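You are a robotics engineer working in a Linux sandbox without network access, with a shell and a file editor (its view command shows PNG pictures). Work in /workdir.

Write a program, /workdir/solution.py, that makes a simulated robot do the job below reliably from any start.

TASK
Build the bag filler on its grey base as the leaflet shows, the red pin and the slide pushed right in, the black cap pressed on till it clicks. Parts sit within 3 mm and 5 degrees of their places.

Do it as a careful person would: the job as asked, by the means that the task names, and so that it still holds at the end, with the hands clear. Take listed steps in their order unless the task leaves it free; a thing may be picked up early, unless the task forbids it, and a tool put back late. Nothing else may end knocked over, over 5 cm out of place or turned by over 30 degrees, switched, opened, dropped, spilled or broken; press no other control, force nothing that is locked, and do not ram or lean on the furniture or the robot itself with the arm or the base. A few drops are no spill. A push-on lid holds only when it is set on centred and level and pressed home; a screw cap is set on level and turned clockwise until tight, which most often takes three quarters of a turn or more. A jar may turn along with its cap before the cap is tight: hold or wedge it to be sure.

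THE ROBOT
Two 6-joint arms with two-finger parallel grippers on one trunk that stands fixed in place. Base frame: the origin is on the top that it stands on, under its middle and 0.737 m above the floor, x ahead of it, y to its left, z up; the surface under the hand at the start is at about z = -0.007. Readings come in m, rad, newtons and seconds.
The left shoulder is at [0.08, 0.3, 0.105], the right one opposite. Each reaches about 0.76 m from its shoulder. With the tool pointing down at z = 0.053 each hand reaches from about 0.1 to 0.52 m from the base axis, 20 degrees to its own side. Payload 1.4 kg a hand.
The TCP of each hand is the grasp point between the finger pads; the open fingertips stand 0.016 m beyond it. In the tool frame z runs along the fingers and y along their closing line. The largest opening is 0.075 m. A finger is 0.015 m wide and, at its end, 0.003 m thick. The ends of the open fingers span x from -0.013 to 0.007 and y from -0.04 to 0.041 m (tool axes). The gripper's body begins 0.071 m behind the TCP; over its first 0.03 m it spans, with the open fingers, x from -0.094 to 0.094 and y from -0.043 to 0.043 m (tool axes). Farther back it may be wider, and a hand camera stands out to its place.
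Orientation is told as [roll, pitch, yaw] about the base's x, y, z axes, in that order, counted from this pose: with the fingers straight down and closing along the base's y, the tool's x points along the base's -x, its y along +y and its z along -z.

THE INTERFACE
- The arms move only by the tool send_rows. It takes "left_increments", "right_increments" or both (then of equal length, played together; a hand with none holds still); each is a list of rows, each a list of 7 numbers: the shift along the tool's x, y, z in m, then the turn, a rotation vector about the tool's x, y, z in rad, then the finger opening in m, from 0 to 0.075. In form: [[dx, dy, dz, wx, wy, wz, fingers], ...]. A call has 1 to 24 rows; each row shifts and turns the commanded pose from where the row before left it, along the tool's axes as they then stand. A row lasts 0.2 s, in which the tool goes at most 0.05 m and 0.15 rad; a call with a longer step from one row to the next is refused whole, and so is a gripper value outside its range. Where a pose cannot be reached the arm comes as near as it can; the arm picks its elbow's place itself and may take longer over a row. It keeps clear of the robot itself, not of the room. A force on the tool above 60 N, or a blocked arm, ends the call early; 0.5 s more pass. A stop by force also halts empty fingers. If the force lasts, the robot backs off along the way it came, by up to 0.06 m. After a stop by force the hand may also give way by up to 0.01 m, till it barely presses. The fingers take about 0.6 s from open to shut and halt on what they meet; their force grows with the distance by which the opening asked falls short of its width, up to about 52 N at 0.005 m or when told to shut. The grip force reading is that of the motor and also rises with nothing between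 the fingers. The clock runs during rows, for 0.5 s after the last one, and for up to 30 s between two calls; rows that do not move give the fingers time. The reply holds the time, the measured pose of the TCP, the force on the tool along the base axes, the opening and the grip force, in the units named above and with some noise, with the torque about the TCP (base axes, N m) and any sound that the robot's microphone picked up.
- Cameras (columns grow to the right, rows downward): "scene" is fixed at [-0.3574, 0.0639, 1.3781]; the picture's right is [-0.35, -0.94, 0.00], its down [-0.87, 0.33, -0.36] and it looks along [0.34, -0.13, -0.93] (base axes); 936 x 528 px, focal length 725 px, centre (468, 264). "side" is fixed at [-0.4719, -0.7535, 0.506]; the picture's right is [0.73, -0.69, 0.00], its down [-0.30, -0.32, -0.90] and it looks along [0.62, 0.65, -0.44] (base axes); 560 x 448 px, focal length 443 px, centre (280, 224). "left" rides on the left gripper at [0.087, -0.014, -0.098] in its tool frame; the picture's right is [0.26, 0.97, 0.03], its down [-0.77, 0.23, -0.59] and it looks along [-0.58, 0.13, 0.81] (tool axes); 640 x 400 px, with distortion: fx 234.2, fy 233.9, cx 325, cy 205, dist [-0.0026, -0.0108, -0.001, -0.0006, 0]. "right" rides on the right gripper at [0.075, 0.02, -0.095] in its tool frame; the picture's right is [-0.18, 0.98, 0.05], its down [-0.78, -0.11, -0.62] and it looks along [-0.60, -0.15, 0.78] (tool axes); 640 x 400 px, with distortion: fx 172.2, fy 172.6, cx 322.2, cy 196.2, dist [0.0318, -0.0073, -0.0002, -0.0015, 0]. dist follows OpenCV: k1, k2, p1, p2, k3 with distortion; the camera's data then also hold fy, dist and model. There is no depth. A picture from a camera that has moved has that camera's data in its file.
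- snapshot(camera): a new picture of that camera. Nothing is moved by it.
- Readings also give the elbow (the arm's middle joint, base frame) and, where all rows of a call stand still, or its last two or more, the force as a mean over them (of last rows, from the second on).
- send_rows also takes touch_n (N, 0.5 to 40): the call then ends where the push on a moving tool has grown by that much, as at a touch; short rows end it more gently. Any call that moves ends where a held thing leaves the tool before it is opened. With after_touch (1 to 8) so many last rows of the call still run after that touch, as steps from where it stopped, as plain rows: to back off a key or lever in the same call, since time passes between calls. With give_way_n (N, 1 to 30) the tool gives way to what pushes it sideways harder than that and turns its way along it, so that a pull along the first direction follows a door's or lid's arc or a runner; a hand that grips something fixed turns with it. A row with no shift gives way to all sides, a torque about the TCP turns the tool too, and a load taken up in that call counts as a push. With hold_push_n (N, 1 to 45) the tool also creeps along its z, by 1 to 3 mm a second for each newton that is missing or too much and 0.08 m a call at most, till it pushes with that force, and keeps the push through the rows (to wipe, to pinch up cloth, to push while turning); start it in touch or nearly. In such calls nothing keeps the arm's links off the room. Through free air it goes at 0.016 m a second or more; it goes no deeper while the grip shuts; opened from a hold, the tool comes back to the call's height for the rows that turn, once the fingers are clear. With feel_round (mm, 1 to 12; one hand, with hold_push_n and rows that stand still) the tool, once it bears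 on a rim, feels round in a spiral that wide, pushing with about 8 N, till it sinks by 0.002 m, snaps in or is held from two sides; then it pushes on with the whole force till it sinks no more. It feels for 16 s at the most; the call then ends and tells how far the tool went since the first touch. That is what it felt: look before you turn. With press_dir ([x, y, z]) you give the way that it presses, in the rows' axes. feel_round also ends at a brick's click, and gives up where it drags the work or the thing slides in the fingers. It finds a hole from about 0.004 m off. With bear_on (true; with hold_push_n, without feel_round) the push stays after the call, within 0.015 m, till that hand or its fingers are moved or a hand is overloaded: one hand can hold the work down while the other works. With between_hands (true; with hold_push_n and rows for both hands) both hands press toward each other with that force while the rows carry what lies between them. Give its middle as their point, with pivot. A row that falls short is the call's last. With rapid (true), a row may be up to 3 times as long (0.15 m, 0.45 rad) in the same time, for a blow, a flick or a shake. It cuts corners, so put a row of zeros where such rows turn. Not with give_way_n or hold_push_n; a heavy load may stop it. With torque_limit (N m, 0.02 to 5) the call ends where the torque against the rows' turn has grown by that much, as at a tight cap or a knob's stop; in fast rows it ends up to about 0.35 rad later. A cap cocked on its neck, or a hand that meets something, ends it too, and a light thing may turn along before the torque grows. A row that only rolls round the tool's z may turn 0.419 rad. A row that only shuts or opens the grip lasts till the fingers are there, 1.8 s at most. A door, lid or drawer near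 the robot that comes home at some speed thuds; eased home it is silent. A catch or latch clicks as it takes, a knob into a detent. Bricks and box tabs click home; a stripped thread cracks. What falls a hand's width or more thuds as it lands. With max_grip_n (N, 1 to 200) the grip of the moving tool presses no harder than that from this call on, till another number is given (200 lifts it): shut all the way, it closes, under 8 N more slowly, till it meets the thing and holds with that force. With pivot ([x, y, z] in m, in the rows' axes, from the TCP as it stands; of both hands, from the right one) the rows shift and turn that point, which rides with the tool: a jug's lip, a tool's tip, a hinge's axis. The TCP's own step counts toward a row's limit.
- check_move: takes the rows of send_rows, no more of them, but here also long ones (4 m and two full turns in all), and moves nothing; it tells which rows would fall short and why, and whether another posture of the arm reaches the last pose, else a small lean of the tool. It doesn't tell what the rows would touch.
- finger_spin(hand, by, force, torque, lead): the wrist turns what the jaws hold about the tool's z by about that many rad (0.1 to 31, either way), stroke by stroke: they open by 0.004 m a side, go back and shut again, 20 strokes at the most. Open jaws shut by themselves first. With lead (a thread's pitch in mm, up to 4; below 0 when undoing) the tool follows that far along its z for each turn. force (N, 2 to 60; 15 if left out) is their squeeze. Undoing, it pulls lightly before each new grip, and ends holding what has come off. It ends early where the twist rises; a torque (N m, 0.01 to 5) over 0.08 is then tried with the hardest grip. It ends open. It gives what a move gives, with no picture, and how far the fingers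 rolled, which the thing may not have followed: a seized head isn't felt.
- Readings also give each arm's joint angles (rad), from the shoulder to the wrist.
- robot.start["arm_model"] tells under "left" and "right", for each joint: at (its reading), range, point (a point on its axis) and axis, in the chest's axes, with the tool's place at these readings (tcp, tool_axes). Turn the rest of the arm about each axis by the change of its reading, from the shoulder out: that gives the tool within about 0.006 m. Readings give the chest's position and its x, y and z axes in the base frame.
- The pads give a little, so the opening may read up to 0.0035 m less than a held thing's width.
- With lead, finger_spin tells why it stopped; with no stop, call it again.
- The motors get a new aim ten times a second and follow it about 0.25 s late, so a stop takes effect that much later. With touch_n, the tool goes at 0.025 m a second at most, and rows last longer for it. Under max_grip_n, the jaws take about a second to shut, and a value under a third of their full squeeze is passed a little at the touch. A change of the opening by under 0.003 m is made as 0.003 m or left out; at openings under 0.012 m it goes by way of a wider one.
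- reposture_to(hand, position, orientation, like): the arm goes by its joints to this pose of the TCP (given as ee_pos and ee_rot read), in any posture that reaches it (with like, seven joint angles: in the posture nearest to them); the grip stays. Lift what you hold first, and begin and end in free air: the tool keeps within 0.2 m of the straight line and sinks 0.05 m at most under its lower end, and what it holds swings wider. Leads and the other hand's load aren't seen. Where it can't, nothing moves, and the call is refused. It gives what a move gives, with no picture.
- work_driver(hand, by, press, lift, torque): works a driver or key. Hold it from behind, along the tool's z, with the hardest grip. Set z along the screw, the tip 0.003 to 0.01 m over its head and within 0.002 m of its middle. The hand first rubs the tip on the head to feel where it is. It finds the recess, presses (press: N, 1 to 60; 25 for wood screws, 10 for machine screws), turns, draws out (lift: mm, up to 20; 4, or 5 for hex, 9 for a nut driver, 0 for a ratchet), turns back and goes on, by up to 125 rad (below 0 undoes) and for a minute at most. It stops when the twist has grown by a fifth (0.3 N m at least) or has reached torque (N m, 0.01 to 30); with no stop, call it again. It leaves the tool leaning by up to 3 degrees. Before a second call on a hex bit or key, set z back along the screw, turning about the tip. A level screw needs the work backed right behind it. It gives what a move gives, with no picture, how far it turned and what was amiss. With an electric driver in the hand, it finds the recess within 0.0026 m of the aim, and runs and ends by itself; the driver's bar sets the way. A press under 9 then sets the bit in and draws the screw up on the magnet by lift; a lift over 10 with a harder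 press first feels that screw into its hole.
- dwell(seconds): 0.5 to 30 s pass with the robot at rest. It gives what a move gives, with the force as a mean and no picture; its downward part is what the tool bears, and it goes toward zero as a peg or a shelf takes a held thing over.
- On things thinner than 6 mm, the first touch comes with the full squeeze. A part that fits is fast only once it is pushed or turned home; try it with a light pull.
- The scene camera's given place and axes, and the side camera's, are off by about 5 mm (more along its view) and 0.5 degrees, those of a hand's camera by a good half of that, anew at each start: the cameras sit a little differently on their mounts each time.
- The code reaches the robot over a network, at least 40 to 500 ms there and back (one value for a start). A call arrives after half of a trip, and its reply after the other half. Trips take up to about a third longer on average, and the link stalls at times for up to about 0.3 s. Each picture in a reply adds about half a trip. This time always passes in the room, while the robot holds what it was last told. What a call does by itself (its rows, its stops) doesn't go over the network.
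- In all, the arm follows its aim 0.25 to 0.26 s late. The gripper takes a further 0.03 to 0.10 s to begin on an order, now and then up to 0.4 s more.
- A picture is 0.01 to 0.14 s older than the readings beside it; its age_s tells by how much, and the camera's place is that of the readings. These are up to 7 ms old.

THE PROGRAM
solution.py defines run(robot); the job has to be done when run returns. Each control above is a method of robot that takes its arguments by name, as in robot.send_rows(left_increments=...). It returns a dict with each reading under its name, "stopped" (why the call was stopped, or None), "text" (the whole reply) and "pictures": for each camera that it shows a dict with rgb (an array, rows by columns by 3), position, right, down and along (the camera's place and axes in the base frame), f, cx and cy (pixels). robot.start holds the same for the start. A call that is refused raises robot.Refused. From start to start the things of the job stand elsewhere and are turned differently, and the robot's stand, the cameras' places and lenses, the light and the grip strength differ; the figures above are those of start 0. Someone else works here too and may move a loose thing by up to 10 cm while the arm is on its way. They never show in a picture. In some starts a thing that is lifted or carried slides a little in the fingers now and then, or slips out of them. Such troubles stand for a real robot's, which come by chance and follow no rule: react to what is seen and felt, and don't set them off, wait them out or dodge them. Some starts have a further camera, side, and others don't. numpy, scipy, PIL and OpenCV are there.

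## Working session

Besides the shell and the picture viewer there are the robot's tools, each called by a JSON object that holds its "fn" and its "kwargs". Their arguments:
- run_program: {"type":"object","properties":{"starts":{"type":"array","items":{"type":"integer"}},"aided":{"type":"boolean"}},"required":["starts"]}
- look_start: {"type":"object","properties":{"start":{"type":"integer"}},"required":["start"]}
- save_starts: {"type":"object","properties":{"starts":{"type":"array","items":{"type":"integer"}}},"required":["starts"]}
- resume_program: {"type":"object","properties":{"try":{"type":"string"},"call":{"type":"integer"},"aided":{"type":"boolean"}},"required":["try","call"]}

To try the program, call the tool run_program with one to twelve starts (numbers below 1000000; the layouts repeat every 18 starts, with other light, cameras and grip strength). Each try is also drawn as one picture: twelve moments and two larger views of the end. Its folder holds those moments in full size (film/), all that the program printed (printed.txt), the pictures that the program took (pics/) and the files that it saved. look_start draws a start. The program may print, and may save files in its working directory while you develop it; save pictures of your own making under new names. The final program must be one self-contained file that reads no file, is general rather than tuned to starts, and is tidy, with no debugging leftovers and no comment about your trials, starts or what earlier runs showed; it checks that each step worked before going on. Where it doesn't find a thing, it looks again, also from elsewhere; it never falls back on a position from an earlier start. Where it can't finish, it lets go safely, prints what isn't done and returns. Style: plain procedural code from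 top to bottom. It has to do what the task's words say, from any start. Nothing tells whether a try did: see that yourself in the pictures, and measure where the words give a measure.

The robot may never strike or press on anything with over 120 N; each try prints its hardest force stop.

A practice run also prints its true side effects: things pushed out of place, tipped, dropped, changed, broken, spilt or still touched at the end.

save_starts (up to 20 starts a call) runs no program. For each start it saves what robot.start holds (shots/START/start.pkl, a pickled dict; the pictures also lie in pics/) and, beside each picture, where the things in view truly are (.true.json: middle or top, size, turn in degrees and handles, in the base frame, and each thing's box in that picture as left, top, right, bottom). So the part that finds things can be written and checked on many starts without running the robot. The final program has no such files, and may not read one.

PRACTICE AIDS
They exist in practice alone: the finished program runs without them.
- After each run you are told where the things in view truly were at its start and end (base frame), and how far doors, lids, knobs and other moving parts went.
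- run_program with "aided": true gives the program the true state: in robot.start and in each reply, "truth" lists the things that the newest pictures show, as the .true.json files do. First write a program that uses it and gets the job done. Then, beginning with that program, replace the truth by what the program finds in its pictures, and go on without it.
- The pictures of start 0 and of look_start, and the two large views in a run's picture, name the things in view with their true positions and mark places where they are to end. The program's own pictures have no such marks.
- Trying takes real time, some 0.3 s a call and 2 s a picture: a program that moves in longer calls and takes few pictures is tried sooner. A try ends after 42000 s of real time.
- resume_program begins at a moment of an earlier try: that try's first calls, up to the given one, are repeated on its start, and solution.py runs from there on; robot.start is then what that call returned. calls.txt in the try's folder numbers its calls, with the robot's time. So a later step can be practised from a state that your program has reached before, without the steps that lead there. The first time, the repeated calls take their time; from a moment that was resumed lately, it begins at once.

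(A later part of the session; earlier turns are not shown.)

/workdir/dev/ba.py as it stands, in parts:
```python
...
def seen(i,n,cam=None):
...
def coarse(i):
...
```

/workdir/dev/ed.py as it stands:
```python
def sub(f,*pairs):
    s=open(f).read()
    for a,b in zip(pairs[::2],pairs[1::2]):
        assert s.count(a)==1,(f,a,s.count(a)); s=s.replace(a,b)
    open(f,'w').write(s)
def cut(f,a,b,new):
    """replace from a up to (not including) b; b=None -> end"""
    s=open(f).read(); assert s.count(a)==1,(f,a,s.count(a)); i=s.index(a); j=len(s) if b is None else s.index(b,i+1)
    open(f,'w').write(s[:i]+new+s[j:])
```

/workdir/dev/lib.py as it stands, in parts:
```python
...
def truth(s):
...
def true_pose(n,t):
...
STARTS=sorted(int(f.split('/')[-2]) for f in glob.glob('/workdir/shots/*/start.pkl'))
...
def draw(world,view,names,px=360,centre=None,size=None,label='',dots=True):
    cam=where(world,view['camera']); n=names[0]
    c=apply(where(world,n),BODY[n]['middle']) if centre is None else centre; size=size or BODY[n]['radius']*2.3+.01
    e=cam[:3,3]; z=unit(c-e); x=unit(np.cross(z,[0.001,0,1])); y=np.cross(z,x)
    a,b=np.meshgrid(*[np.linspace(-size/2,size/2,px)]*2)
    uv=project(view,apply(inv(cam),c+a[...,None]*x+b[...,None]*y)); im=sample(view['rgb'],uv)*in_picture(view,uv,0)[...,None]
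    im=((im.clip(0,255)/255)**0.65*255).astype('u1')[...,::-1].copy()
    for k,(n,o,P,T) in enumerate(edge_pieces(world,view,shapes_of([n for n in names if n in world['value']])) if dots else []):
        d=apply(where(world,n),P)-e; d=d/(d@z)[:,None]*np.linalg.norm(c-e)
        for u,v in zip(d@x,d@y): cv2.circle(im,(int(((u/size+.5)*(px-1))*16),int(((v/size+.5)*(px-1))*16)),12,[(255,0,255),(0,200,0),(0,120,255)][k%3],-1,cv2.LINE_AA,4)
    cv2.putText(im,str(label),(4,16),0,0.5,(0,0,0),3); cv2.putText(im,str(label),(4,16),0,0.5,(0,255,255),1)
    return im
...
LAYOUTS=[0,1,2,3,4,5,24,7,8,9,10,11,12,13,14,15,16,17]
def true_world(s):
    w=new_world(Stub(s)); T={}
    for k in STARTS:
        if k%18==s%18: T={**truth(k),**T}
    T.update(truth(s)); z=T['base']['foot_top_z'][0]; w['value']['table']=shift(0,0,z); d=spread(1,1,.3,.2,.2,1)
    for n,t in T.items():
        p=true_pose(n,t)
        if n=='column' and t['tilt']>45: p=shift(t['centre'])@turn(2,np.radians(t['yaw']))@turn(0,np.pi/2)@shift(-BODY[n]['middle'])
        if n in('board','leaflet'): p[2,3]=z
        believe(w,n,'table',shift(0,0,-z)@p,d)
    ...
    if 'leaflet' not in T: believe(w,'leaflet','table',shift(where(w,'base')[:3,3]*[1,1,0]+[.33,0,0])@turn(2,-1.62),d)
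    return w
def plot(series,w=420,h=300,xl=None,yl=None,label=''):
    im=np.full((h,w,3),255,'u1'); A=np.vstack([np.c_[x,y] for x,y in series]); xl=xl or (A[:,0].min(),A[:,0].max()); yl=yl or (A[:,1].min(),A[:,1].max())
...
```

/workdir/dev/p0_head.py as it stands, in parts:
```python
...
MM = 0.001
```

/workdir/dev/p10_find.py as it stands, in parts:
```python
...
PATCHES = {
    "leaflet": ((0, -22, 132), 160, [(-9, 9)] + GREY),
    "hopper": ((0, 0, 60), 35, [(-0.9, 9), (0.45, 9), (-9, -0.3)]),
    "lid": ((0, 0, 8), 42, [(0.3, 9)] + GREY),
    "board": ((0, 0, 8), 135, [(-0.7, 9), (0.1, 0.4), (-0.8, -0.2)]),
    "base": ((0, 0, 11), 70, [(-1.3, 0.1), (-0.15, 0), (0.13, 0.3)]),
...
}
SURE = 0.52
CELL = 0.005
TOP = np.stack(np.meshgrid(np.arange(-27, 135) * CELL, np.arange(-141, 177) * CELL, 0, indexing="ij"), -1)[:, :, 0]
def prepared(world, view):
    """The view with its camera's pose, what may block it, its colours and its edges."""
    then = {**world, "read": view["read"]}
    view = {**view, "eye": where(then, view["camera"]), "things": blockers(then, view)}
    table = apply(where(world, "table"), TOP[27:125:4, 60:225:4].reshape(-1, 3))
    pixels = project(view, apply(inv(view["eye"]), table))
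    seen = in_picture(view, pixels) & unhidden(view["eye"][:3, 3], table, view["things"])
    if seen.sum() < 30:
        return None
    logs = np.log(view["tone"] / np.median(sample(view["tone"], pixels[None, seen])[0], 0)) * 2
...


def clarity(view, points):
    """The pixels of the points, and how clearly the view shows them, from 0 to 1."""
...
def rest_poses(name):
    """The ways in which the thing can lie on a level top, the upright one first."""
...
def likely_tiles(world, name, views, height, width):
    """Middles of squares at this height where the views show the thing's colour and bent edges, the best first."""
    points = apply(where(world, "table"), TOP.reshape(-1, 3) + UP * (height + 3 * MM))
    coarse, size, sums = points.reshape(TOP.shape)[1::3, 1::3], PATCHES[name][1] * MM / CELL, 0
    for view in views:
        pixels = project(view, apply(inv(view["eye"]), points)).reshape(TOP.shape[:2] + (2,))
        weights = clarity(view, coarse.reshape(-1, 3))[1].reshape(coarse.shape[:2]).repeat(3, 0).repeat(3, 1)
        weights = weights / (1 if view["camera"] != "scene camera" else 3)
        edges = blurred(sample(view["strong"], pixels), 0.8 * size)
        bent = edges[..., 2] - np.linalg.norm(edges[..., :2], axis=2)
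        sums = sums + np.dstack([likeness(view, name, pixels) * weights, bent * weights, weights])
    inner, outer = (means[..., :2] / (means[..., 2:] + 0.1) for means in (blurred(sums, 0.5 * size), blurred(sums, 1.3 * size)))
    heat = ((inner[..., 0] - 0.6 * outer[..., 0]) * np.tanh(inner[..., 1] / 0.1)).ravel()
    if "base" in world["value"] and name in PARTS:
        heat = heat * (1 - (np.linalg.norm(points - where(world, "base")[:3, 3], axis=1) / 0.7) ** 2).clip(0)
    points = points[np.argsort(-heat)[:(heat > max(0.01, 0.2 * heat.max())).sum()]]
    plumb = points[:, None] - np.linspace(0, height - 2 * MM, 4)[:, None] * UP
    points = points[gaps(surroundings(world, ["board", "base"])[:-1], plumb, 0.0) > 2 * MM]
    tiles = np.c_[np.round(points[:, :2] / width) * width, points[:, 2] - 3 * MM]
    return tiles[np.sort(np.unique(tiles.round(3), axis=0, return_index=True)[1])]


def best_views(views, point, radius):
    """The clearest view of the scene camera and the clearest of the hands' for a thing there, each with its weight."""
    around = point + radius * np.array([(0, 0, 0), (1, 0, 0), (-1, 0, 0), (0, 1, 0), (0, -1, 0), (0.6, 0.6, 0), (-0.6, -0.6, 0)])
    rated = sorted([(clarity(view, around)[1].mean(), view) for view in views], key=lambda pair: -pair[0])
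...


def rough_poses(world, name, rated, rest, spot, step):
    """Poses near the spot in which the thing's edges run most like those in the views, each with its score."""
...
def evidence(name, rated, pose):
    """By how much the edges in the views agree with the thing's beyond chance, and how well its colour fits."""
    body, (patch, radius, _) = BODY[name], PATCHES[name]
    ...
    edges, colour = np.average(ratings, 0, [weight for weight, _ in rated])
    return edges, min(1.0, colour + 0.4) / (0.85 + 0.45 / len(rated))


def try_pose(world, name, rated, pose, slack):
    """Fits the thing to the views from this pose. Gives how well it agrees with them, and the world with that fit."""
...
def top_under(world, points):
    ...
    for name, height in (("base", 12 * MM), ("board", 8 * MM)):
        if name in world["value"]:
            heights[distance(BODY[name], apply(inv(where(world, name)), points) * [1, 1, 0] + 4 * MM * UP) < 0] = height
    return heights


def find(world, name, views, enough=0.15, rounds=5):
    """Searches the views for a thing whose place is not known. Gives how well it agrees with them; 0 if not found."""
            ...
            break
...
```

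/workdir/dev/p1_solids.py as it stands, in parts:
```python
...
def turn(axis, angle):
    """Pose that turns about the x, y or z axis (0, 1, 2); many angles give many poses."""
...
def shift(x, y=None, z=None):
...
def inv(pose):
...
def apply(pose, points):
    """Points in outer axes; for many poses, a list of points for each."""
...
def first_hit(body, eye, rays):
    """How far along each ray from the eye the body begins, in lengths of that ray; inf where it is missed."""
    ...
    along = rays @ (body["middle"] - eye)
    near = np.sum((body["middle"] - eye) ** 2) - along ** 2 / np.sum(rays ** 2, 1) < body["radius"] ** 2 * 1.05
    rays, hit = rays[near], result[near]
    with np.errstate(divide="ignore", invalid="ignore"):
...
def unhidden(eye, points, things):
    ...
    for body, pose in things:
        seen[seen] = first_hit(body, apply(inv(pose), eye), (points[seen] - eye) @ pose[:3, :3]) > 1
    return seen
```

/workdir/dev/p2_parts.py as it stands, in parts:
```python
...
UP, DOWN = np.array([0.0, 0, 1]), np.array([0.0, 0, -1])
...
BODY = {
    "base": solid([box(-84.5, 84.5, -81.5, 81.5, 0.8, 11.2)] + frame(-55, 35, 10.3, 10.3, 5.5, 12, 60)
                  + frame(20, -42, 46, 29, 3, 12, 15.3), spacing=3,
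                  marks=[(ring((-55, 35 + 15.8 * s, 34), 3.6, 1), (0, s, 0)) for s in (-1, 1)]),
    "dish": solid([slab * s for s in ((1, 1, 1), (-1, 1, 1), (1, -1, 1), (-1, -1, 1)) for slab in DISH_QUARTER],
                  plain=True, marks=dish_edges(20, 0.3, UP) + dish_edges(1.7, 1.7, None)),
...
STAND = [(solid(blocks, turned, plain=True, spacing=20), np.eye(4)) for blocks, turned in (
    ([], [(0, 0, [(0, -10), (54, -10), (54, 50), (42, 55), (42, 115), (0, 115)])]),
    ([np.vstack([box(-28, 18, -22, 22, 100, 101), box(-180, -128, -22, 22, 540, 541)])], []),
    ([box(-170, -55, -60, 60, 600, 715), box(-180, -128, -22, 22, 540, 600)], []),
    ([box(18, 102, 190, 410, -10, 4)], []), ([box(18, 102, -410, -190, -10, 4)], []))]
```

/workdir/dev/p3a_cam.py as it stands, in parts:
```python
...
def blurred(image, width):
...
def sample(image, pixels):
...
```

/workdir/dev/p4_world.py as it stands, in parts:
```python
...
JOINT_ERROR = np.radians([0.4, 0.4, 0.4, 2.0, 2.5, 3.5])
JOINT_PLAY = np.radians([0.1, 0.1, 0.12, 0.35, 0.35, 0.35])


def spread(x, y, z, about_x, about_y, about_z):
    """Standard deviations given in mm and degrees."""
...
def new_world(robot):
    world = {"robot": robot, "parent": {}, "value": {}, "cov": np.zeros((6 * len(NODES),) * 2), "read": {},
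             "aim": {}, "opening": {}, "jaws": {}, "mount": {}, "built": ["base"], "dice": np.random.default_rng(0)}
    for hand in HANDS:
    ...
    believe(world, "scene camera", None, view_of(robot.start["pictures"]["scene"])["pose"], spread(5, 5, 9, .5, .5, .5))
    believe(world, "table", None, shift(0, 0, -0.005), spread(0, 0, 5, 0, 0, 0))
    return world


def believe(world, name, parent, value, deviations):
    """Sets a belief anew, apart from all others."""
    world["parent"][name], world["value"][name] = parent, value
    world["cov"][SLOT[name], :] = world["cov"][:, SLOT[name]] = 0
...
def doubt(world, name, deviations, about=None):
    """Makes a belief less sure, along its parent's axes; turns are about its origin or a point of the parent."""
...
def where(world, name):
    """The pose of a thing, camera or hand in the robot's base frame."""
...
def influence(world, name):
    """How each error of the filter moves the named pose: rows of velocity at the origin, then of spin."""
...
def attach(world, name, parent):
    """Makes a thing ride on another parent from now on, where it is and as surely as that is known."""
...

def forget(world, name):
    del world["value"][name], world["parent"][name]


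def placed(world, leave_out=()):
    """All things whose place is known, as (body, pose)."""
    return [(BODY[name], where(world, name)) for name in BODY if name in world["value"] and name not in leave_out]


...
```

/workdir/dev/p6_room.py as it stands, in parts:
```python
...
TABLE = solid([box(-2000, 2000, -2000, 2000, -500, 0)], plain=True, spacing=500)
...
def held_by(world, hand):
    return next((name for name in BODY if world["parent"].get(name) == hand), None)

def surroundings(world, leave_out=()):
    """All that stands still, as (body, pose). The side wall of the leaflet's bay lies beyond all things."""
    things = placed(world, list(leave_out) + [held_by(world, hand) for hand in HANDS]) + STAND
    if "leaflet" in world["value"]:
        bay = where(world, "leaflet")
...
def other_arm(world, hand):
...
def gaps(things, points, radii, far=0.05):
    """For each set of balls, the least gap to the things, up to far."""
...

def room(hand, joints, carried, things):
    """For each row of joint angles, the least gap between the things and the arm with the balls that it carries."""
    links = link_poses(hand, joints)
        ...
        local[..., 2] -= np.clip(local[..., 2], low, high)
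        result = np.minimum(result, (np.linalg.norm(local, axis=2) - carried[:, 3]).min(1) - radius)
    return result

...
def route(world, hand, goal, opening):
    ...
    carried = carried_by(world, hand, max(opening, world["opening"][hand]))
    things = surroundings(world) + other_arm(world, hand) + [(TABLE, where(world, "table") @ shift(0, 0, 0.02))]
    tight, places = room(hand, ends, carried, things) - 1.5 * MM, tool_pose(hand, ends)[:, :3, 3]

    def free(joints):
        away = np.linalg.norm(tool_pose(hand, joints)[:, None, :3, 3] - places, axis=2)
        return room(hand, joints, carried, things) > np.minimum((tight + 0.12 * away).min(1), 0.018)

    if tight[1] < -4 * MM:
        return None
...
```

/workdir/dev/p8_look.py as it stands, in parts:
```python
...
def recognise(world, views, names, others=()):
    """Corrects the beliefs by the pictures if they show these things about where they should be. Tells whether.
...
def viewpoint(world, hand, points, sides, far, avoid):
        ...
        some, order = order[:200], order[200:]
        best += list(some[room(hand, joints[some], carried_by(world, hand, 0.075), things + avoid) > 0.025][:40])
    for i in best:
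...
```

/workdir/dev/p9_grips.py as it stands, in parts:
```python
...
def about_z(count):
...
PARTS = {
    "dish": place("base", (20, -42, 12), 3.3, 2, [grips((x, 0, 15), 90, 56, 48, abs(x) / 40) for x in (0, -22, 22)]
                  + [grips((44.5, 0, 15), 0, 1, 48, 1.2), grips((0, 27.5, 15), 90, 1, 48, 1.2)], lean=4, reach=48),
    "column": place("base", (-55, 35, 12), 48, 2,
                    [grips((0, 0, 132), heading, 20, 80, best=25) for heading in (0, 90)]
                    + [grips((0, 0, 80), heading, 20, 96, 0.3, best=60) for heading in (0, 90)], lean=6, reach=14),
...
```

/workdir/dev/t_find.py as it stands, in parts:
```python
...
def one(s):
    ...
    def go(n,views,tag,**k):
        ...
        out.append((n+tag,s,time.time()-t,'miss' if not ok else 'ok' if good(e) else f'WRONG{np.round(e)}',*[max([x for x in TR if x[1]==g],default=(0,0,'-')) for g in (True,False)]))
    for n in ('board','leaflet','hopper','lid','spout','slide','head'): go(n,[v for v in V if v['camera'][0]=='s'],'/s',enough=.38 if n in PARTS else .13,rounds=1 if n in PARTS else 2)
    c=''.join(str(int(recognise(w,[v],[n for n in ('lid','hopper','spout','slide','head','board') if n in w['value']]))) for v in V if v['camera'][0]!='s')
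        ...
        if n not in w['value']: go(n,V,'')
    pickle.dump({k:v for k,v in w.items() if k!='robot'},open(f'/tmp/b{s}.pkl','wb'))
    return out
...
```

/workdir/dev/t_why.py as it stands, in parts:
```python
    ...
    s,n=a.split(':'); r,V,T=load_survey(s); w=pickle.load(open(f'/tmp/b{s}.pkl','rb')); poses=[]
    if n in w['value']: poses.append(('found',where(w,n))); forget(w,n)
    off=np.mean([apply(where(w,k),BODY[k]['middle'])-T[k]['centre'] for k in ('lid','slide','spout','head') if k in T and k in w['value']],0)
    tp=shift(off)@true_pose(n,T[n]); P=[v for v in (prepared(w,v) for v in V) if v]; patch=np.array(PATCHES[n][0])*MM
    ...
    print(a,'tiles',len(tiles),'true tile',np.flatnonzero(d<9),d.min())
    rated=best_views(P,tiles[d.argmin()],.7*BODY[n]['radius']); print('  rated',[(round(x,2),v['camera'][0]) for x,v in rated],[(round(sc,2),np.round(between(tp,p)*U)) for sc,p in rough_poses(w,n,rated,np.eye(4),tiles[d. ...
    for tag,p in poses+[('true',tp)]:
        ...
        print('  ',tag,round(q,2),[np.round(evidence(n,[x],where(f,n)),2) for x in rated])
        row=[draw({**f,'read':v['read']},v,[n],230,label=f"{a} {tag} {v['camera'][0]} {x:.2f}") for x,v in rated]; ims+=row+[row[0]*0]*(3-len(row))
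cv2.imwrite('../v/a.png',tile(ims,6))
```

View /workdir/v/a.png

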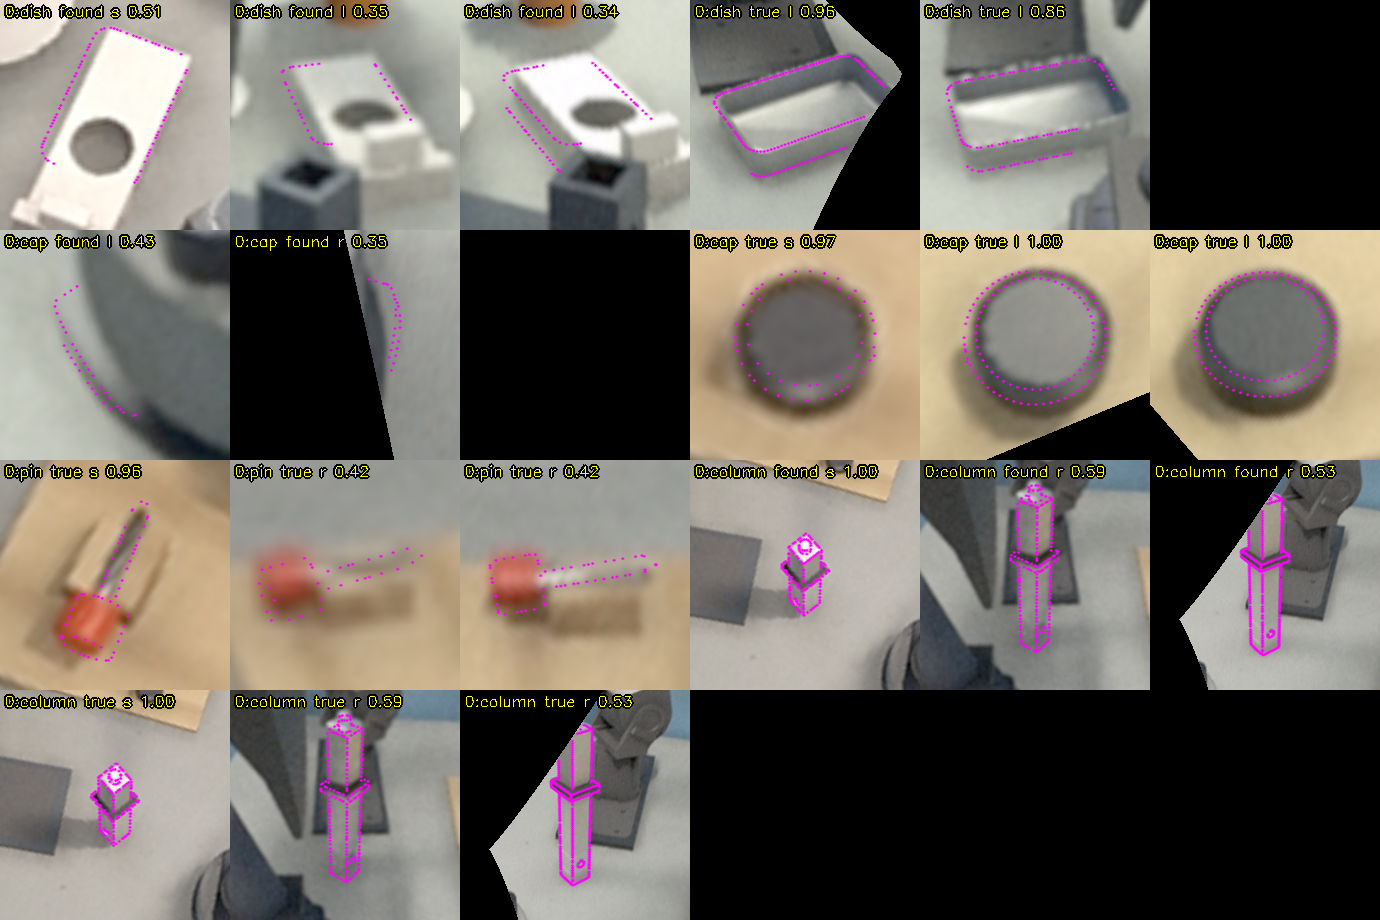

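```bash
cd /workdir/dev; export OMP_NUM_THREADS=1 OPENBLAS_NUM_THREADS=1; python3 - <<'E'
from ed import *
sub('p1_solids.py','''    near = np.sum((body["middle"] - eye) ** 2) - along ** 2 / np.sum(rays ** 2, 1) < body["radius"] ** 2 * 1.05
''','''    near = ((body["middle"] - eye) ** 2).sum() - along ** 2 / (rays ** 2).sum(1) < body["radius"] ** 2 * 1.05
    if not near.any():
        return result
''','seen[seen] = first_hit(body, apply(inv(pose), eye), (points[seen] - eye) @ pose[:3, :3]) > 1','seen[seen] = first_hit(body, (eye - pose[:3, 3]) @ pose[:3, :3], (points[seen] - eye) @ pose[:3, :3]) > 1')
sub('p10_find.py','SURE = 0.52\n','''SURE = {"leaflet": 0.27, "board": 0.3, "pin": 0.3, "column": 0.4, "head": 0.42, "spout": 0.42}
CRADLED = shift(-0.0705, -0.126, 0.024) @ turn(0, -np.pi / 2)
''','''    return edges, min(1.0, colour + 0.4) / (0.85 + 0.45 / len(rated))''','''    return edges / (0.85 + 0.45 / len(rated)) / SURE.get(name, 0.5), min(1.0, colour + 0.4)''',
'"""By how much the edges in the views agree with the thing\'s beyond chance, and how well its colour fits."""','"""How well the edges in the views agree with the thing\'s, and how well its colour does; 1 leaves little doubt."""',
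'''    around = point + radius *''','''    around = point + 0.012 * UP + radius *''')
cut('p10_find.py','def find(',None,'''def find(world, name, views, enough=0.5, rounds=5):
    """Searches the views for a thing whose place is not known. Gives how well it agrees with them; 0 if not found."""
    body, views = BODY[name], [view for view in (prepared(world, view) for view in views) if view]
    patch, step = np.array(PATCHES[name][0]) * MM, np.clip(body["radius"] / 14, 2.5 * MM, 0.01)
    batches, best, others = [], (enough, None), placed(world, ["board"]) * (name != "board") + STAND
    if name == "pin" and "board" in world["value"]:
        pose = where(world, "board") @ CRADLED
        rated = best_views(views, pose[:3, 3], body["radius"])
        if rated and evidence(name, rated, pose)[1] > 0.8:
            believe(world, name, "board", CRADLED, spread(2, 3, 1, 2, 1, 4))
            attach(world, name, "table")
            return 0.9
    for unusual, rest in enumerate(rest_poses(name) if views else []):
        tiles = likely_tiles(world, name, views, apply(rest, patch)[2], 16 * step)
        batches += [(i + 3.5 * bool(unusual), 0.85 if unusual else 1.0, rest, tiles[8 * i:8 * i + 8]) for i in range(rounds)]
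    for order, trust, rest, tiles in sorted(batches, key=lambda batch: batch[0]):
        if order >= rounds or best[0] > 1 - 0.04 * order:
            break
        guesses = []
        for spot in tiles:
            rated = best_views(views, spot, body["radius"])
            for score, pose in rough_poses(world, name, rated, rest, spot, step) if rated else []:
                if gaps(others, apply(pose, body["skin"]), 0.0) > -step - 2 * MM:
                    guesses.append((trust * score / SURE.get(name, 0.5) * evidence(name, rated, pose)[1], pose))
        for score, pose in sorted(guesses, key=lambda guess: -guess[0])[:4]:
            rated = best_views(views, apply(pose, patch), body["radius"])
            if rated and score > 0.2 + 0.6 * best[0]:
                quality, fitted = try_pose(world, name, rated, pose, 0.5 * step + 2 * MM)
                best = max(best, (trust * quality, fitted), key=lambda result: result[0])
    world.update(best[1] or {})
    return best[0] if best[1] else 0.0


''')
sub('p10_find.py',"0.012 * UP + radius * np.array([(0, 0, 0), (1, 0, 0), (-1, 0, 0), (0, 1, 0), (0, -1, 0), (0.6, 0.6, 0), (-0.6, -0.6, 0)])","0.012 * UP + np.vstack([np.zeros(3), about_z(6)[:, :3, 0] * 0.7 * radius])")
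sub('t_find.py',"enough=.38 if n in PARTS else .13","enough=.8 if n in PARTS else .45")
E
(time python3 t_find.py) > find.txt 2>&1 &
sleep 500; cat find.txt
```

```text
[0, 1, 2, 4, 5, 24, 7, 8, 9, 10, 11, 13, 15, 17]
board/s   t2 true 104 122 94 98 134 124 113 139 54 107 153 148 114 114 | false 72~ 0 54 106~ 0 0 90~ 96~ 59~ 94~ 0 0 81~ 0
       4 WRONG[  15. -180.    0.] 0.98(#8 v1) 1.06(#8 v1~)
       9 WRONG[ 23. 180.   0.] 0.54(#8 v1) 0.59(#8 v1~)
leaflet/s t2 true 58 148 215 112 163 200 148 195 238 189 82 230 178 37 | false 116 114 0 0 0 0 0 33 132 0 138 0 0 0
       0 WRONG[306.  -1.   0.] 0.58(#8 v1) 1.16(#8 v1)
       11 WRONG[82. -0.  0.] 0.82(#8 v1) 1.38(#8 v1)
hopper/s  t1 true 100 118 108 122 122 90 120 119 109 119 111 114 118 121 | false 0 0 0 0 0 0 0 0 0 0 0 0 0 0
lid/s     t1 true 0 120 127 123 122 126 122 118 123 123 102 125 124 127 | false 0 0 0 0 0 0 0 0 0 0 0 0 0 0
spout/s   t1 true 109 137 121 138 151 144 118 136 141 143 116 145 141 137 | false 0 0 0 0 0 0 0 0 0 0 0 0 0 0
slide/s   t3 true 0 99 103 103 48 97 95 104 97 0 0 110 109 0 | false 0 46 0 42 44 64~ 59~ 41 55 49 45 44 68~ 46
head/s    t3 true 111 103 118 103 118 97 107 119 91 0 89 106 109 108 | false 0 38 0 0 0 0 0 0 0 0 0 0 0 0
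base      t8 true 0 101 121 92 127 102 92 96 103 89 98 78 97 95 | false 0 0 0 0 0 0 0 0 57 0 0 0 0 0
       0 miss - -
lid       t9 true 0 | false 30
       0 miss - 0.30(#80 v1)
slide     t11 true 0 95 131 139 125 | false 58 29 0 0 78~
       0 WRONG[179. -35.   0.] - 0.58(#16 v1)
cover     t7 true 0 116 114 115 112 110 116 92 111 114 112 109 123 115 | false 84 0 79~ 0 82~ 0 52 63~ 0 80~ 0 0 0 73~
       0 WRONG[356.  14. 180.] - 0.84(#40 v2)
dish      t7 true 117 139 0 101 133 119 111 98 136 129 120 100 111 119 | false 69 0 74 0 0 115 0 67 0 64 58 65 59 79
       2 WRONG[170.  40.   0.] - 0.74(#72 v3)
column    t7 true 88 56 95 85 90 78 98 88 90 0 75 0 86 116 | false 0 56 0 0 0 49 0 0 0 49 26 45 47~ 0
       10 miss - 0.49(#44 v1)
       13 miss - 0.45(#56 v3)
cap       t3 true 125 87 94 90 107 122 115 108 85 0 77 102 120 90 | false 0 71 0 86 85 73 0 73 100~ 59 61 0 56 54
       9 WRONG[  2.   0. 180.] 0.85(#8 v1) 1.00(#39 v1~)
       10 WRONG[278.   0.   0.] - 0.59(#72 v1)
pin       t1 true 0 0 0 84 0 0 0 0 55 0 0 0 0 0 | false 0 0 0 38~ 0 0 0 0 -28~ 0 0 0 0 0
       9 miss 0.55(#3 v1) -0.28(#1 v1~)
head      t3 true 0 | false 0
       10 miss - -
leaflet   t3 true 261 | false 0

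real	6m32.428s
user	12m7.351s
sys	0m3.594s
```

```bash
cd /workdir/dev; export OMP_NUM_THREADS=1 OPENBLAS_NUM_THREADS=1; sed -i 's/,\.7\*BODY/,BODY/g' t_why.py; python3 t_why.py 0:leaflet 11:leaflet 17:leaflet 4:board 10:head 2:dish 13:column 2>&1 | sed 's/np.float64//g; s/array//g'
```

```text
0:leaflet tiles 47 true tile [0] 1.5702156495120079
  rated [((0.91), 's'), ((0.71), 'r'), ((0.65), 'l')] [((0.83), ([66., 18., -2.,  0.,  0.,  0.]))]
   found 0.33 [([1.05, 1.  ]), ([-0.18,  1.  ]), ([0.07, 1.  ])]
   true 0.0 [([-0.17,  1.  ]), ([-0.09,  1.  ]), ([0.15, 1.  ])]
11:leaflet tiles 47 true tile [0] 4.56533688919235
  rated [((0.62), 's'), ((0.33), 'l'), ((0.3), 'r')] [((0.87), ([ 6., -6., -1.,  0.,  0., -2.]))]
   found 1.28 [([1.02, 1.  ]), ([0.92, 1.  ]), ([1., 1.])]
   true 2.89 [([2.25, 1.  ]), ([2.28, 1.  ]), ([2.13, 1.  ])]
Traceback (most recent call last):
  File "/workdir/dev/t_why.py", line 8, in <module>
    tp=shift(off)@true_pose(n,T[n]); P=[v for v in (prepared(w,v) for v in V) if v]; patch=np.(PATCHES[n][0])*MM
                              ~^^^
KeyError: 'leaflet'
```

View /workdir/v/a.png

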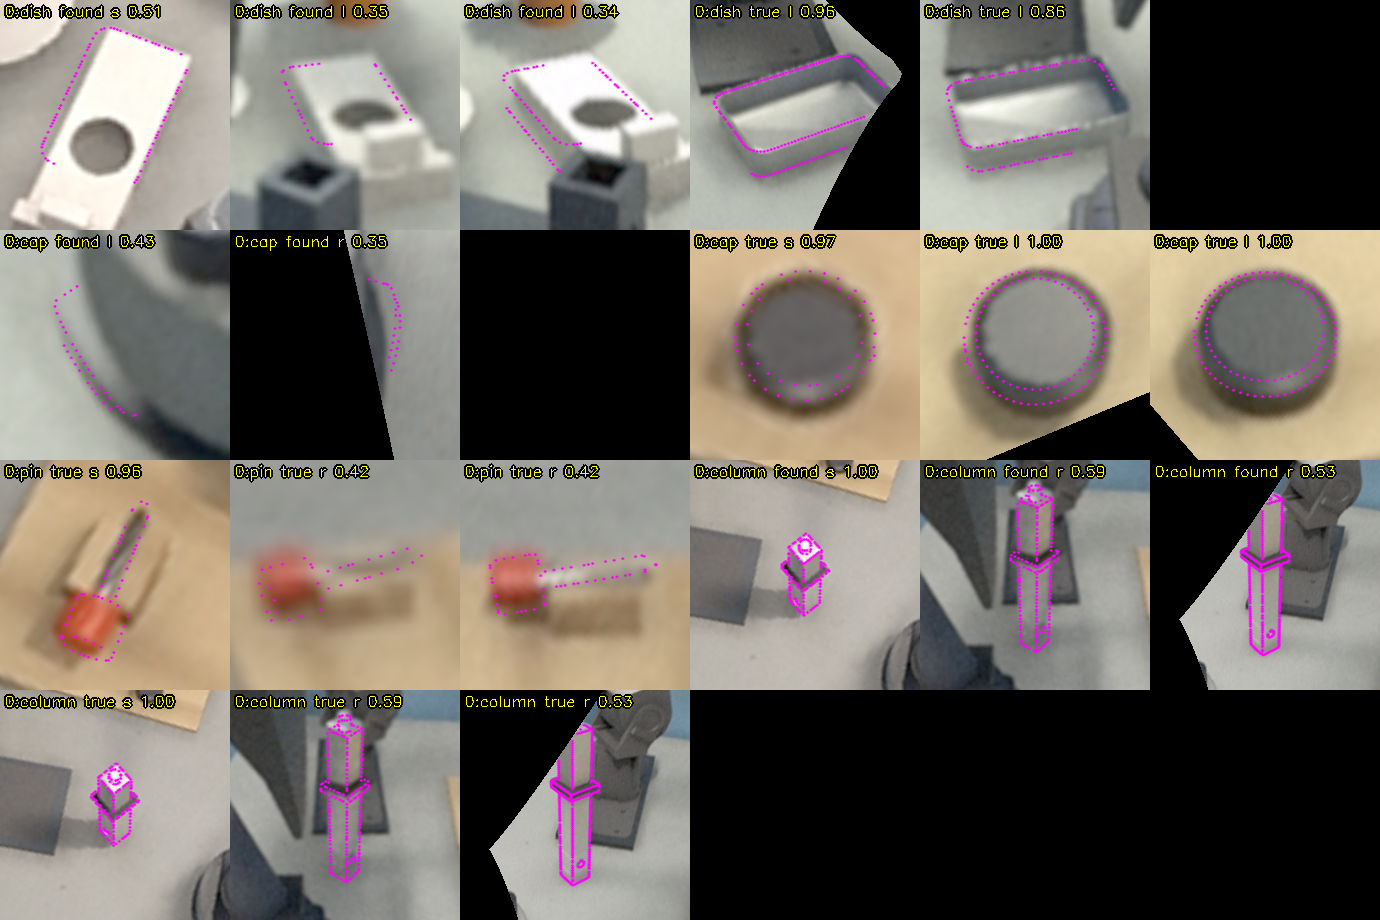

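```bash
cd /workdir/dev; export OMP_NUM_THREADS=1 OPENBLAS_NUM_THREADS=1; sed -i 's/,230,label/,200,label/' t_why.py; python3 t_why.py 0:leaflet 11:leaflet 4:board 10:head 2:dish 13:column 2>&1 | sed 's/np.float64//g; s/array//g' | tail -n +9; python3 -c "
from lib import *
for s in LAYOUTS:
    T={}
    for k in STARTS:
        if k%18==s%18: T.update(truth(k))
    if 'leaflet' in T and 'board' in T:
        L=true_pose('leaflet',T['leaflet']); print(s,np.round(T['leaflet']['centre'],2),T['leaflet']['yaw'],'board',apply(inv(L),T['board']['centre'])[:2],T['board']['yaw']-T['leaflet']['yaw'],'base',apply(inv(L),T['base']['centre'])[:2])
    elif 'board' in T: print(s,T['board']['yaw'])
"
```

```text
4:board tiles 12 true tile [0] 6.665381932180642
  rated [((0.65), 's'), ((0.39), 'l')] [((0.65), ([3., 1., 0., 0., 0., 0.])), ((0.54), ([  3.,   1.,   0.,   0.,   0., 177.]))]
   found 1.31 [([1.28, 1.  ]), ([0.92, 1.  ])]
   true 1.88 [([1.6, 1. ]), ([1.51, 1.  ])]
10:head tiles 4 true tile [0 1] 7.281750593032614
  rated [((0.94), 's'), ((1.0), 'l'), ((0.99), 'l')] [((0.57), ([ 2.,  6., -0.,  0.,  0., -2.]))]
   true 1.31 [([0.99, 1.  ]), ([1.01, 1.  ]), ([1.03, 1.  ])]
2:dish tiles 173 true tile [49] 6.170139156482673
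  rated [((1.0), 's'), ((0.98), 'r'), ((0.93), 'l')] [((0.65), ([ 4.,  2., -0.,  0.,  0.,  2.]))]
   found 0.75 [([0.64, 1.  ]), ([0.58, 1.  ]), ([0.49, 1.  ])]
   true 1.12 [([0.94, 1.  ]), ([0.73, 1.  ]), ([0.9, 1. ])]
13:column tiles 48 true tile [0] 4.926727324089117
  rated [((1.0), 's'), ((0.68), 'l'), ((0.64), 'l')] [((0.27), ([-6.,  7.,  1.,  0.,  0.,  2.]))]
   true 0.67 [([0.79, 0.57]), ([0.42, 1.  ]), ([0.53, 0.88])]
0 [ 0.54 -0.13  0.13] -95.0 board [-0.28 -0.25] -1.0 base [ 0.02 -0.3 ]
2 -102.0
3 -99.0
5 [ 0.61 -0.08  0.13] -96.0 board [-0.26 -0.27] 0.0 base [-0.01 -0.36]
24 -88.0
8 [ 0.6  -0.19  0.12] -98.0 board [-0.3  -0.26] -12.0 base [-0.02 -0.33]
11 [0.62 0.02 0.12] -90.0 board [-0.2  -0.28] -1.0 base [ 0.1  -0.32]
12 -91.0
13 -96.0
14 -94.0
15 -74.0
16 -94.0
```

View /workdir/v/a.png

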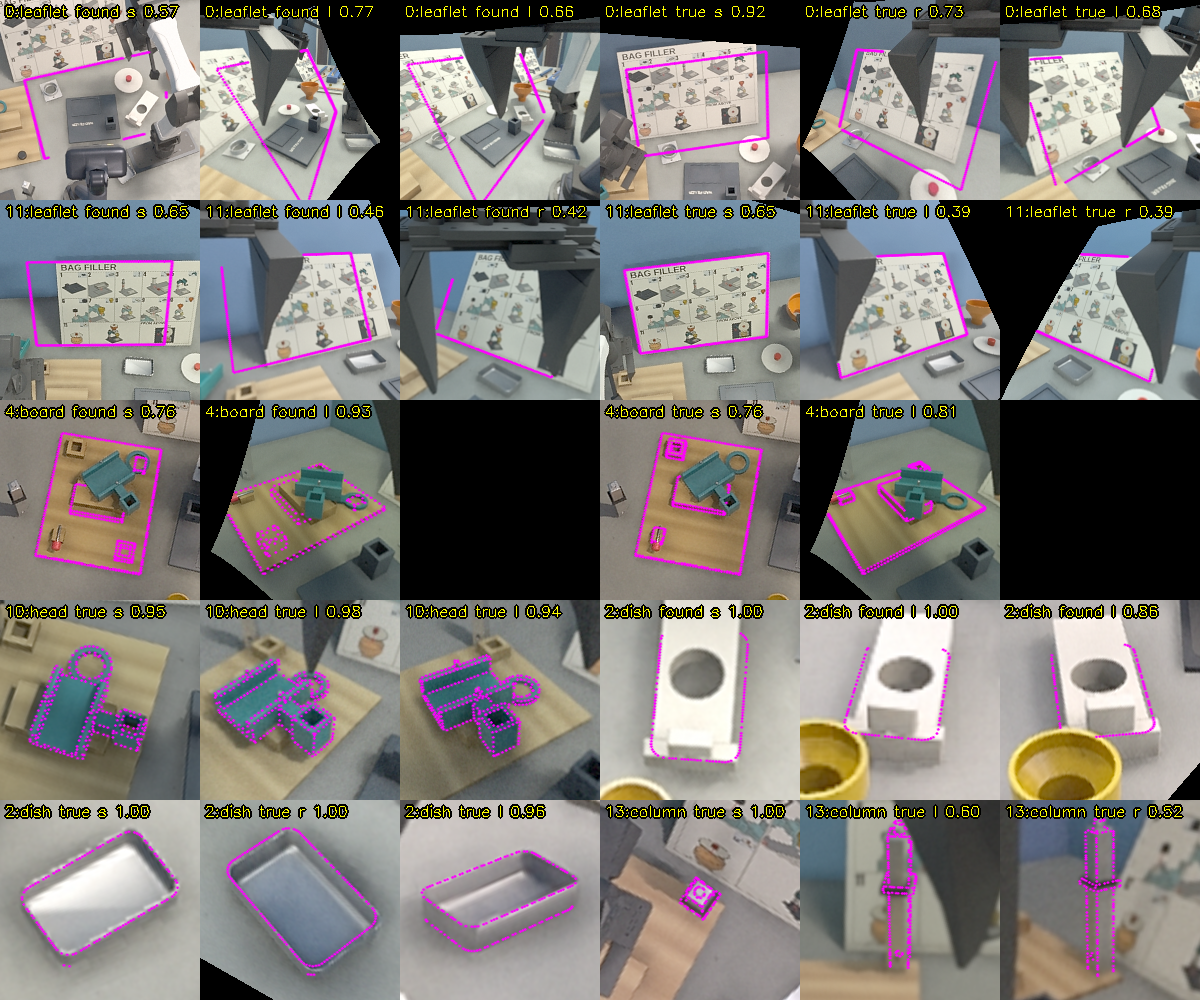

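```bash
cd /workdir/dev; export OMP_NUM_THREADS=1 OPENBLAS_NUM_THREADS=1; grep -n 'in world\["value"\]\|world\["parent"\].get' p*.py; python3 - <<'E'
from ed import *
sub('p4_world.py','''def forget(world, name):
    del world["value"][name], world["parent"][name]
''','''def forget(world, name):
    """Sets a thing, with all that rides on it, aside: far under the spot where it last was."""
    believe(world, name, "table", shift(where(world, name)[:3, 3] * [1, 1, 0] + ASIDE), np.zeros(6))


def known(world, name):
    return where(world, name)[2, 3] > ASIDE[2] / 2
''','if name in world["value"] and name not in leave_out]','if known(world, name) and name not in leave_out]',
'''JOINT_PLAY = np.radians([0.1, 0.1, 0.12, 0.35, 0.35, 0.35])
''','''JOINT_PLAY = np.radians([0.1, 0.1, 0.12, 0.35, 0.35, 0.35])
ASIDE = np.array([0.0, 0.0, -5.0])
''','''spread(0, 0, 5, 0, 0, 0))
''','''spread(0, 0, 5, 0, 0, 0))
    for name in BODY:
        believe(world, name, "table", shift(ASIDE + (0.3, 0, 0)), np.zeros(6))
''','''"mount": {}, "built": ["base"], "dice": np.random.default_rng(0)}''','''"mount": {}, "built": ["base"], "doubtful": {"base", *PARTS},
             "dice": np.random.default_rng(0)}''')
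sub('p6_room.py','if "leaflet" in world["value"]:','if known(world, "leaflet"):','world["parent"].get(name)','world["parent"][name]',
'''def room(hand, joints, carried, things):
    """For each row of joint angles, the least gap between the things and the arm with the balls that it carries."""''',
'''def floor_of(world):
    """The height that the hands keep over: that of the tallest thing whose place is in doubt."""
    tops = [BODY[name]["corners"][:, 2].max() for name in world["doubtful"]]
    if "base" in world["doubtful"]:
        tops += [apply(inv(where(world, "base")) @ where(world, name), BODY[name]["corners"])[:, 2].max() for name in world["built"]]
    return where(world, "table")[2, 3] + max(tops, default=0.0)


def room(hand, joints, carried, things, floor=-np.inf):
    """For each row of joint angles, the least gap between the things and the arm with the balls that it carries."""''',
'''        result = np.minimum(result, (np.linalg.norm(local, axis=2) - carried[:, 3]).min(1) - radius)
    return result''','''        result = np.minimum(result, (np.linalg.norm(local, axis=2) - carried[:, 3]).min(1) - radius)
    return np.minimum(result, (ends[..., 2] - carried[:, 3]).min(1) - floor)''',
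'''    things = surroundings(world) + other_arm(world, hand) + [(TABLE, where(world, "table") @ shift(0, 0, 0.02))]
    tight, places = room(hand, ends, carried, things) -''','''    things, floor = surroundings(world) + other_arm(world, hand), floor_of(world) + 0.02
    tight, places = room(hand, ends, carried, things, floor) -''','return room(hand, joints, carried, things) >','return room(hand, joints, carried, things, floor) >',
'if tight[1] < -4 * MM:','if room(hand, ends, carried, things)[1] < -2.5 * MM:')
sub('p8_look.py','things + avoid) > 0.025]','things + avoid, floor_of(world)) > 0.025]')
sub('p10_find.py','if name in world["value"]:\n            heights','if known(world, name):\n            heights','name == "pin" and "board" in world["value"]','name == "pin" and known(world, "board")',
'''    if "base" in world["value"] and name in PARTS:
        heat = heat * (1 - (np.linalg.norm(points - where(world, "base")[:3, 3], axis=1) / 0.7) ** 2).clip(0)
''','''    for other, furthest in (("base", 0.75), ("board", 0.95)):
        if known(world, other):
            heat = heat * (1 - (np.linalg.norm(points - where(world, other)[:3, 3], axis=1) / furthest) ** 4).clip(0)
''','apply(pose, body["skin"]), 0.0) > -step','apply(pose, body["inside"][:600]), 0.0) > -step',
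'''    if seen.sum() < 30:
''','''    swivel = influence(then, view["camera"])[3:]
    if seen.sum() < 30 or np.trace(swivel @ world["cov"] @ swivel.T) > np.radians(2) ** 2:
''','''its colours and its edges."""''','''its colours and its edges.

    None where it shows too little of the table, or where it is not yet known well which way the camera looked."""''',
'''        weights = clarity(view, coarse.reshape(-1, 3))[1].reshape(coarse.shape[:2]).repeat(3, 0).repeat(3, 1)
        weights = weights / (1 if view["camera"] != "scene camera" else 3)
        edges = blurred(sample(view["strong"], pixels), 0.8 * size)
''','''        weights = clarity(view, coarse.reshape(-1, 3))[1].reshape(coarse.shape[:2]).repeat(3, 0).repeat(3, 1)
        weights = weights / (1 if view["camera"] != "scene camera" else 3)
        unexplained = open_table & (cv2.erode(weights, np.ones((5, 5))) > 0)
        edges = blurred(sample(view["strong"], pixels) * unexplained[..., None], 0.8 * size)
''','''PATCHES[name][1] * MM / CELL, 0
''','''PATCHES[name][1] * MM / CELL, 0
    plumb = points.reshape(TOP.shape)[:, :, None] - np.linspace(0, height - 2 * MM, 3)[:, None] * UP
    open_table = gaps(surroundings(world, ["board", "base"])[:-1], plumb, 0.0, 0.01) > 6 * MM
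''','''np.tanh(inner[..., 1] / 0.1)).ravel()''','''np.tanh(inner[..., 1] / 0.08) * open_table).ravel()''',
'''    plumb = points[:, None] - np.linspace(0, height - 2 * MM, 4)[:, None] * UP
    points = points[gaps(surroundings(world, ["board", "base"])[:-1], plumb, 0.0) > 2 * MM]
''','')
cut('t_find.py',"    for n in ('board','leaflet','hopper'","    pickle.dump({k:v for k,v in w.items() if k!='robot'},open(f'/tmp/b",'''    half=[i for i,v in enumerate(V) if v['camera'][0]=='s'][3]+1
    for k,(a,b,names) in enumerate(((0,half,'board leaflet'),(half,99,'board leaflet base hopper lid spout slide head cover dish column cap pin'))):
        for n in ('hopper','spout','lid','head','base'):
            if not known(w,n): go(n,V[:b],'/s'+str(k),enough=.8,rounds=1)
        for v in V[a:b]:
            if v['camera'][0]!='s': recognise(w,[v],[n for n in BODY if known(w,n)])
        for n in names.split():
            if not known(w,n): go(n,V[:b],'' if k else '/s',enough=.45 if k else .9)
''')
sub('t_why.py',"if n in w['value']:","if known(w,n):","k in w['value']","known(w,k)")
sub('lib.py',"if n in world['value']","if known(world,n)","    return w\ndef plot","    w['doubtful']=set(); return w\ndef plot")
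E
(time python3 t_find.py) > find.txt 2>&1 &
sleep 420; cat find.txt
```

```text
p10_find.py:92:    if "base" in world["value"] and name in PARTS:
p10_find.py:172:        if name in world["value"]:
p10_find.py:182:    if name == "pin" and "board" in world["value"]:
p4_world.py:88:              for name, value in world["value"].items()}
p4_world.py:138:    return [(BODY[name], where(world, name)) for name in BODY if name in world["value"] and name not in leave_out]
p6_room.py:26:    return next((name for name in BODY if world["parent"].get(name) == hand), None)
p6_room.py:32:    if "leaflet" in world["value"]:
[0, 1, 2, 4, 5, 24, 7, 8, 9, 10, 11, 13, 15, 17]
hopper/s0 t1 true 112 120 83 122 113 104 121 121 84 118 113 121 119 95 | false 0 0 0 0 0 0 0 0 0 0 0 0 0 0
spout/s0  t1 true 105 144 119 136 152 147 128 139 144 145 118 146 141 128 | false 0 0 0 0 0 0 0 0 0 0 0 0 0 0
lid/s0    t1 true 0 122 127 122 123 125 0 0 123 0 100 124 123 126 | false 0 0 0 0 0 0 41 0 0 37 0 0 0 0
head/s0   t2 true 114 102 118 106 115 94 114 116 102 100 89 106 109 104 | false 0 47 0 0 0 0 0 0 0 0 0 0 0 0
base/s0   t2 true 68 71 79 68 85 62 62 50 76 65 55 51 60 60 | false 58~ 0 0 0 0 0 0 40~ 58~ 0 0 0 0 0
board/s   t4 true 165 163 149 137 183 141 170 181 145 149 192 49 176 134 | false 0 0 0 102~ 0 0 0 144~ 76~ 109~ 0 0 0 0
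leaflet/s t2 true 257 223 242 270 239 234 291 263 244 243 237 152 223 264 | false 150 121 0 0 130 0 0 153 0 0 0 0 0 0
lid/s1    t2 true 149 159 163 157 | false 0 0 0 0
base/s1   t6 true 113 100 109 100 100 92 97 99 94 100 77 107 95 | false 0 0 0 0 0 0 0 0 0 0 0 0 0
slide     t9 true 112 128 133 121 54 121 124 106 122 131 120 107 134 127 | false 0 0 0 0 88 0 0 0 0 0 82~ 0 0 0
       5 WRONG[118. 107.  82.] 0.54(#8 v3) 0.88(#48 v3)
cover     t5 true 110 118 111 117 113 108 122 89 112 116 109 110 120 117 | false 76~ 0 77~ 0 83~ 0 48 62~ 0 48 46 0 0 74~
dish      t4 true 108 140 111 97 130 119 111 125 139 130 119 94 112 119 | false 103 0 71 0 0 0 0 0 0 0 0 50 0 0
column    t7 true 83 52 94 86 95 75 89 88 96 83 73 70 91 114 | false 84 57 0 0 0 60 0 0 0 0 20 0 0 0
cap       t3 true 128 82 102 89 98 121 116 122 83 113 72 109 115 87 | false 0 90~ 0 85 67 0 16 0 98~ 0 83~ 0 0 71
pin       t1 true 0 0 0 0 0 0 0 0 0 0 0 0 0 0 | false 0 0 0 0 0 0 0 0 0 0 0 0 0 0
board     t5 true 127 | false 0
base      t4 true 78 | false 0

real	6m9.931s
user	11m30.705s
sys	0m4.945s
```

```bash
cd /workdir/dev; export OMP_NUM_THREADS=1 OPENBLAS_NUM_THREADS=1; python3 t_why.py 5:slide 1:column 13:board 11:cap 2>&1 | sed 's/np.float64//g; s/array//g'
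```

```text
5:slide tiles 39 true tile [0] 6.055484251904712
  rated [((1.0), 's'), ((0.86), 'r'), ((0.86), 'r')] [((0.38), ([-5., -4.,  2.,  0.,  0., -4.])), ((0.32), ([  -9.,   -4.,    2.,   -0.,   -0., -176.]))]
   found 0.94 [([0.85, 1.  ]), ([0.73, 1.  ]), ([0.56, 1.  ])]
   true 0.73 [([0.97, 0.49]), ([0.63, 0.62]), ([0.64, 1.  ])]
1:column tiles 47 true tile [1] 5.582964380588732
  rated [((1.0), 's')] [((0.3), ([ -16.,    9.,   -0.,   -0.,   -0., -174.])), ((0.29), ([-16.,   3.,  -0.,   0.,   0., 169.]))]
   found 0.54 [([0.54, 1.  ])]
   true 0.52 [([0.47, 1.  ]), ([0.34, 1.  ])]
13:board tiles 9 true tile [0 1] 7.3895266515207725
  rated [((0.95), 's'), ((0.7), 'l'), ((0.7), 'l')] [((0.54), ([-6., -1.,  1.,  0.,  0., -0.]))]
   found 1.67 [([1.6, 1. ]), ([1.11, 0.6 ]), ([1.11, 1.  ])]
   true 1.68 [([1.61, 1.  ]), ([1.1 , 0.61]), ([1.13, 1.  ])]
11:cap tiles 30 true tile [12] 4.457526682671575
  rated [((0.48), 's'), ((0.48), 'r')] [((0.42), ([  1.,   2.,   1.,   0.,   0., 155.]))]
   found 0.8 [([0.78, 1.  ]), ([0.53, 1.  ])]
   true 0.84 [([0.8, 1. ]), ([0.58, 1.  ])]
```

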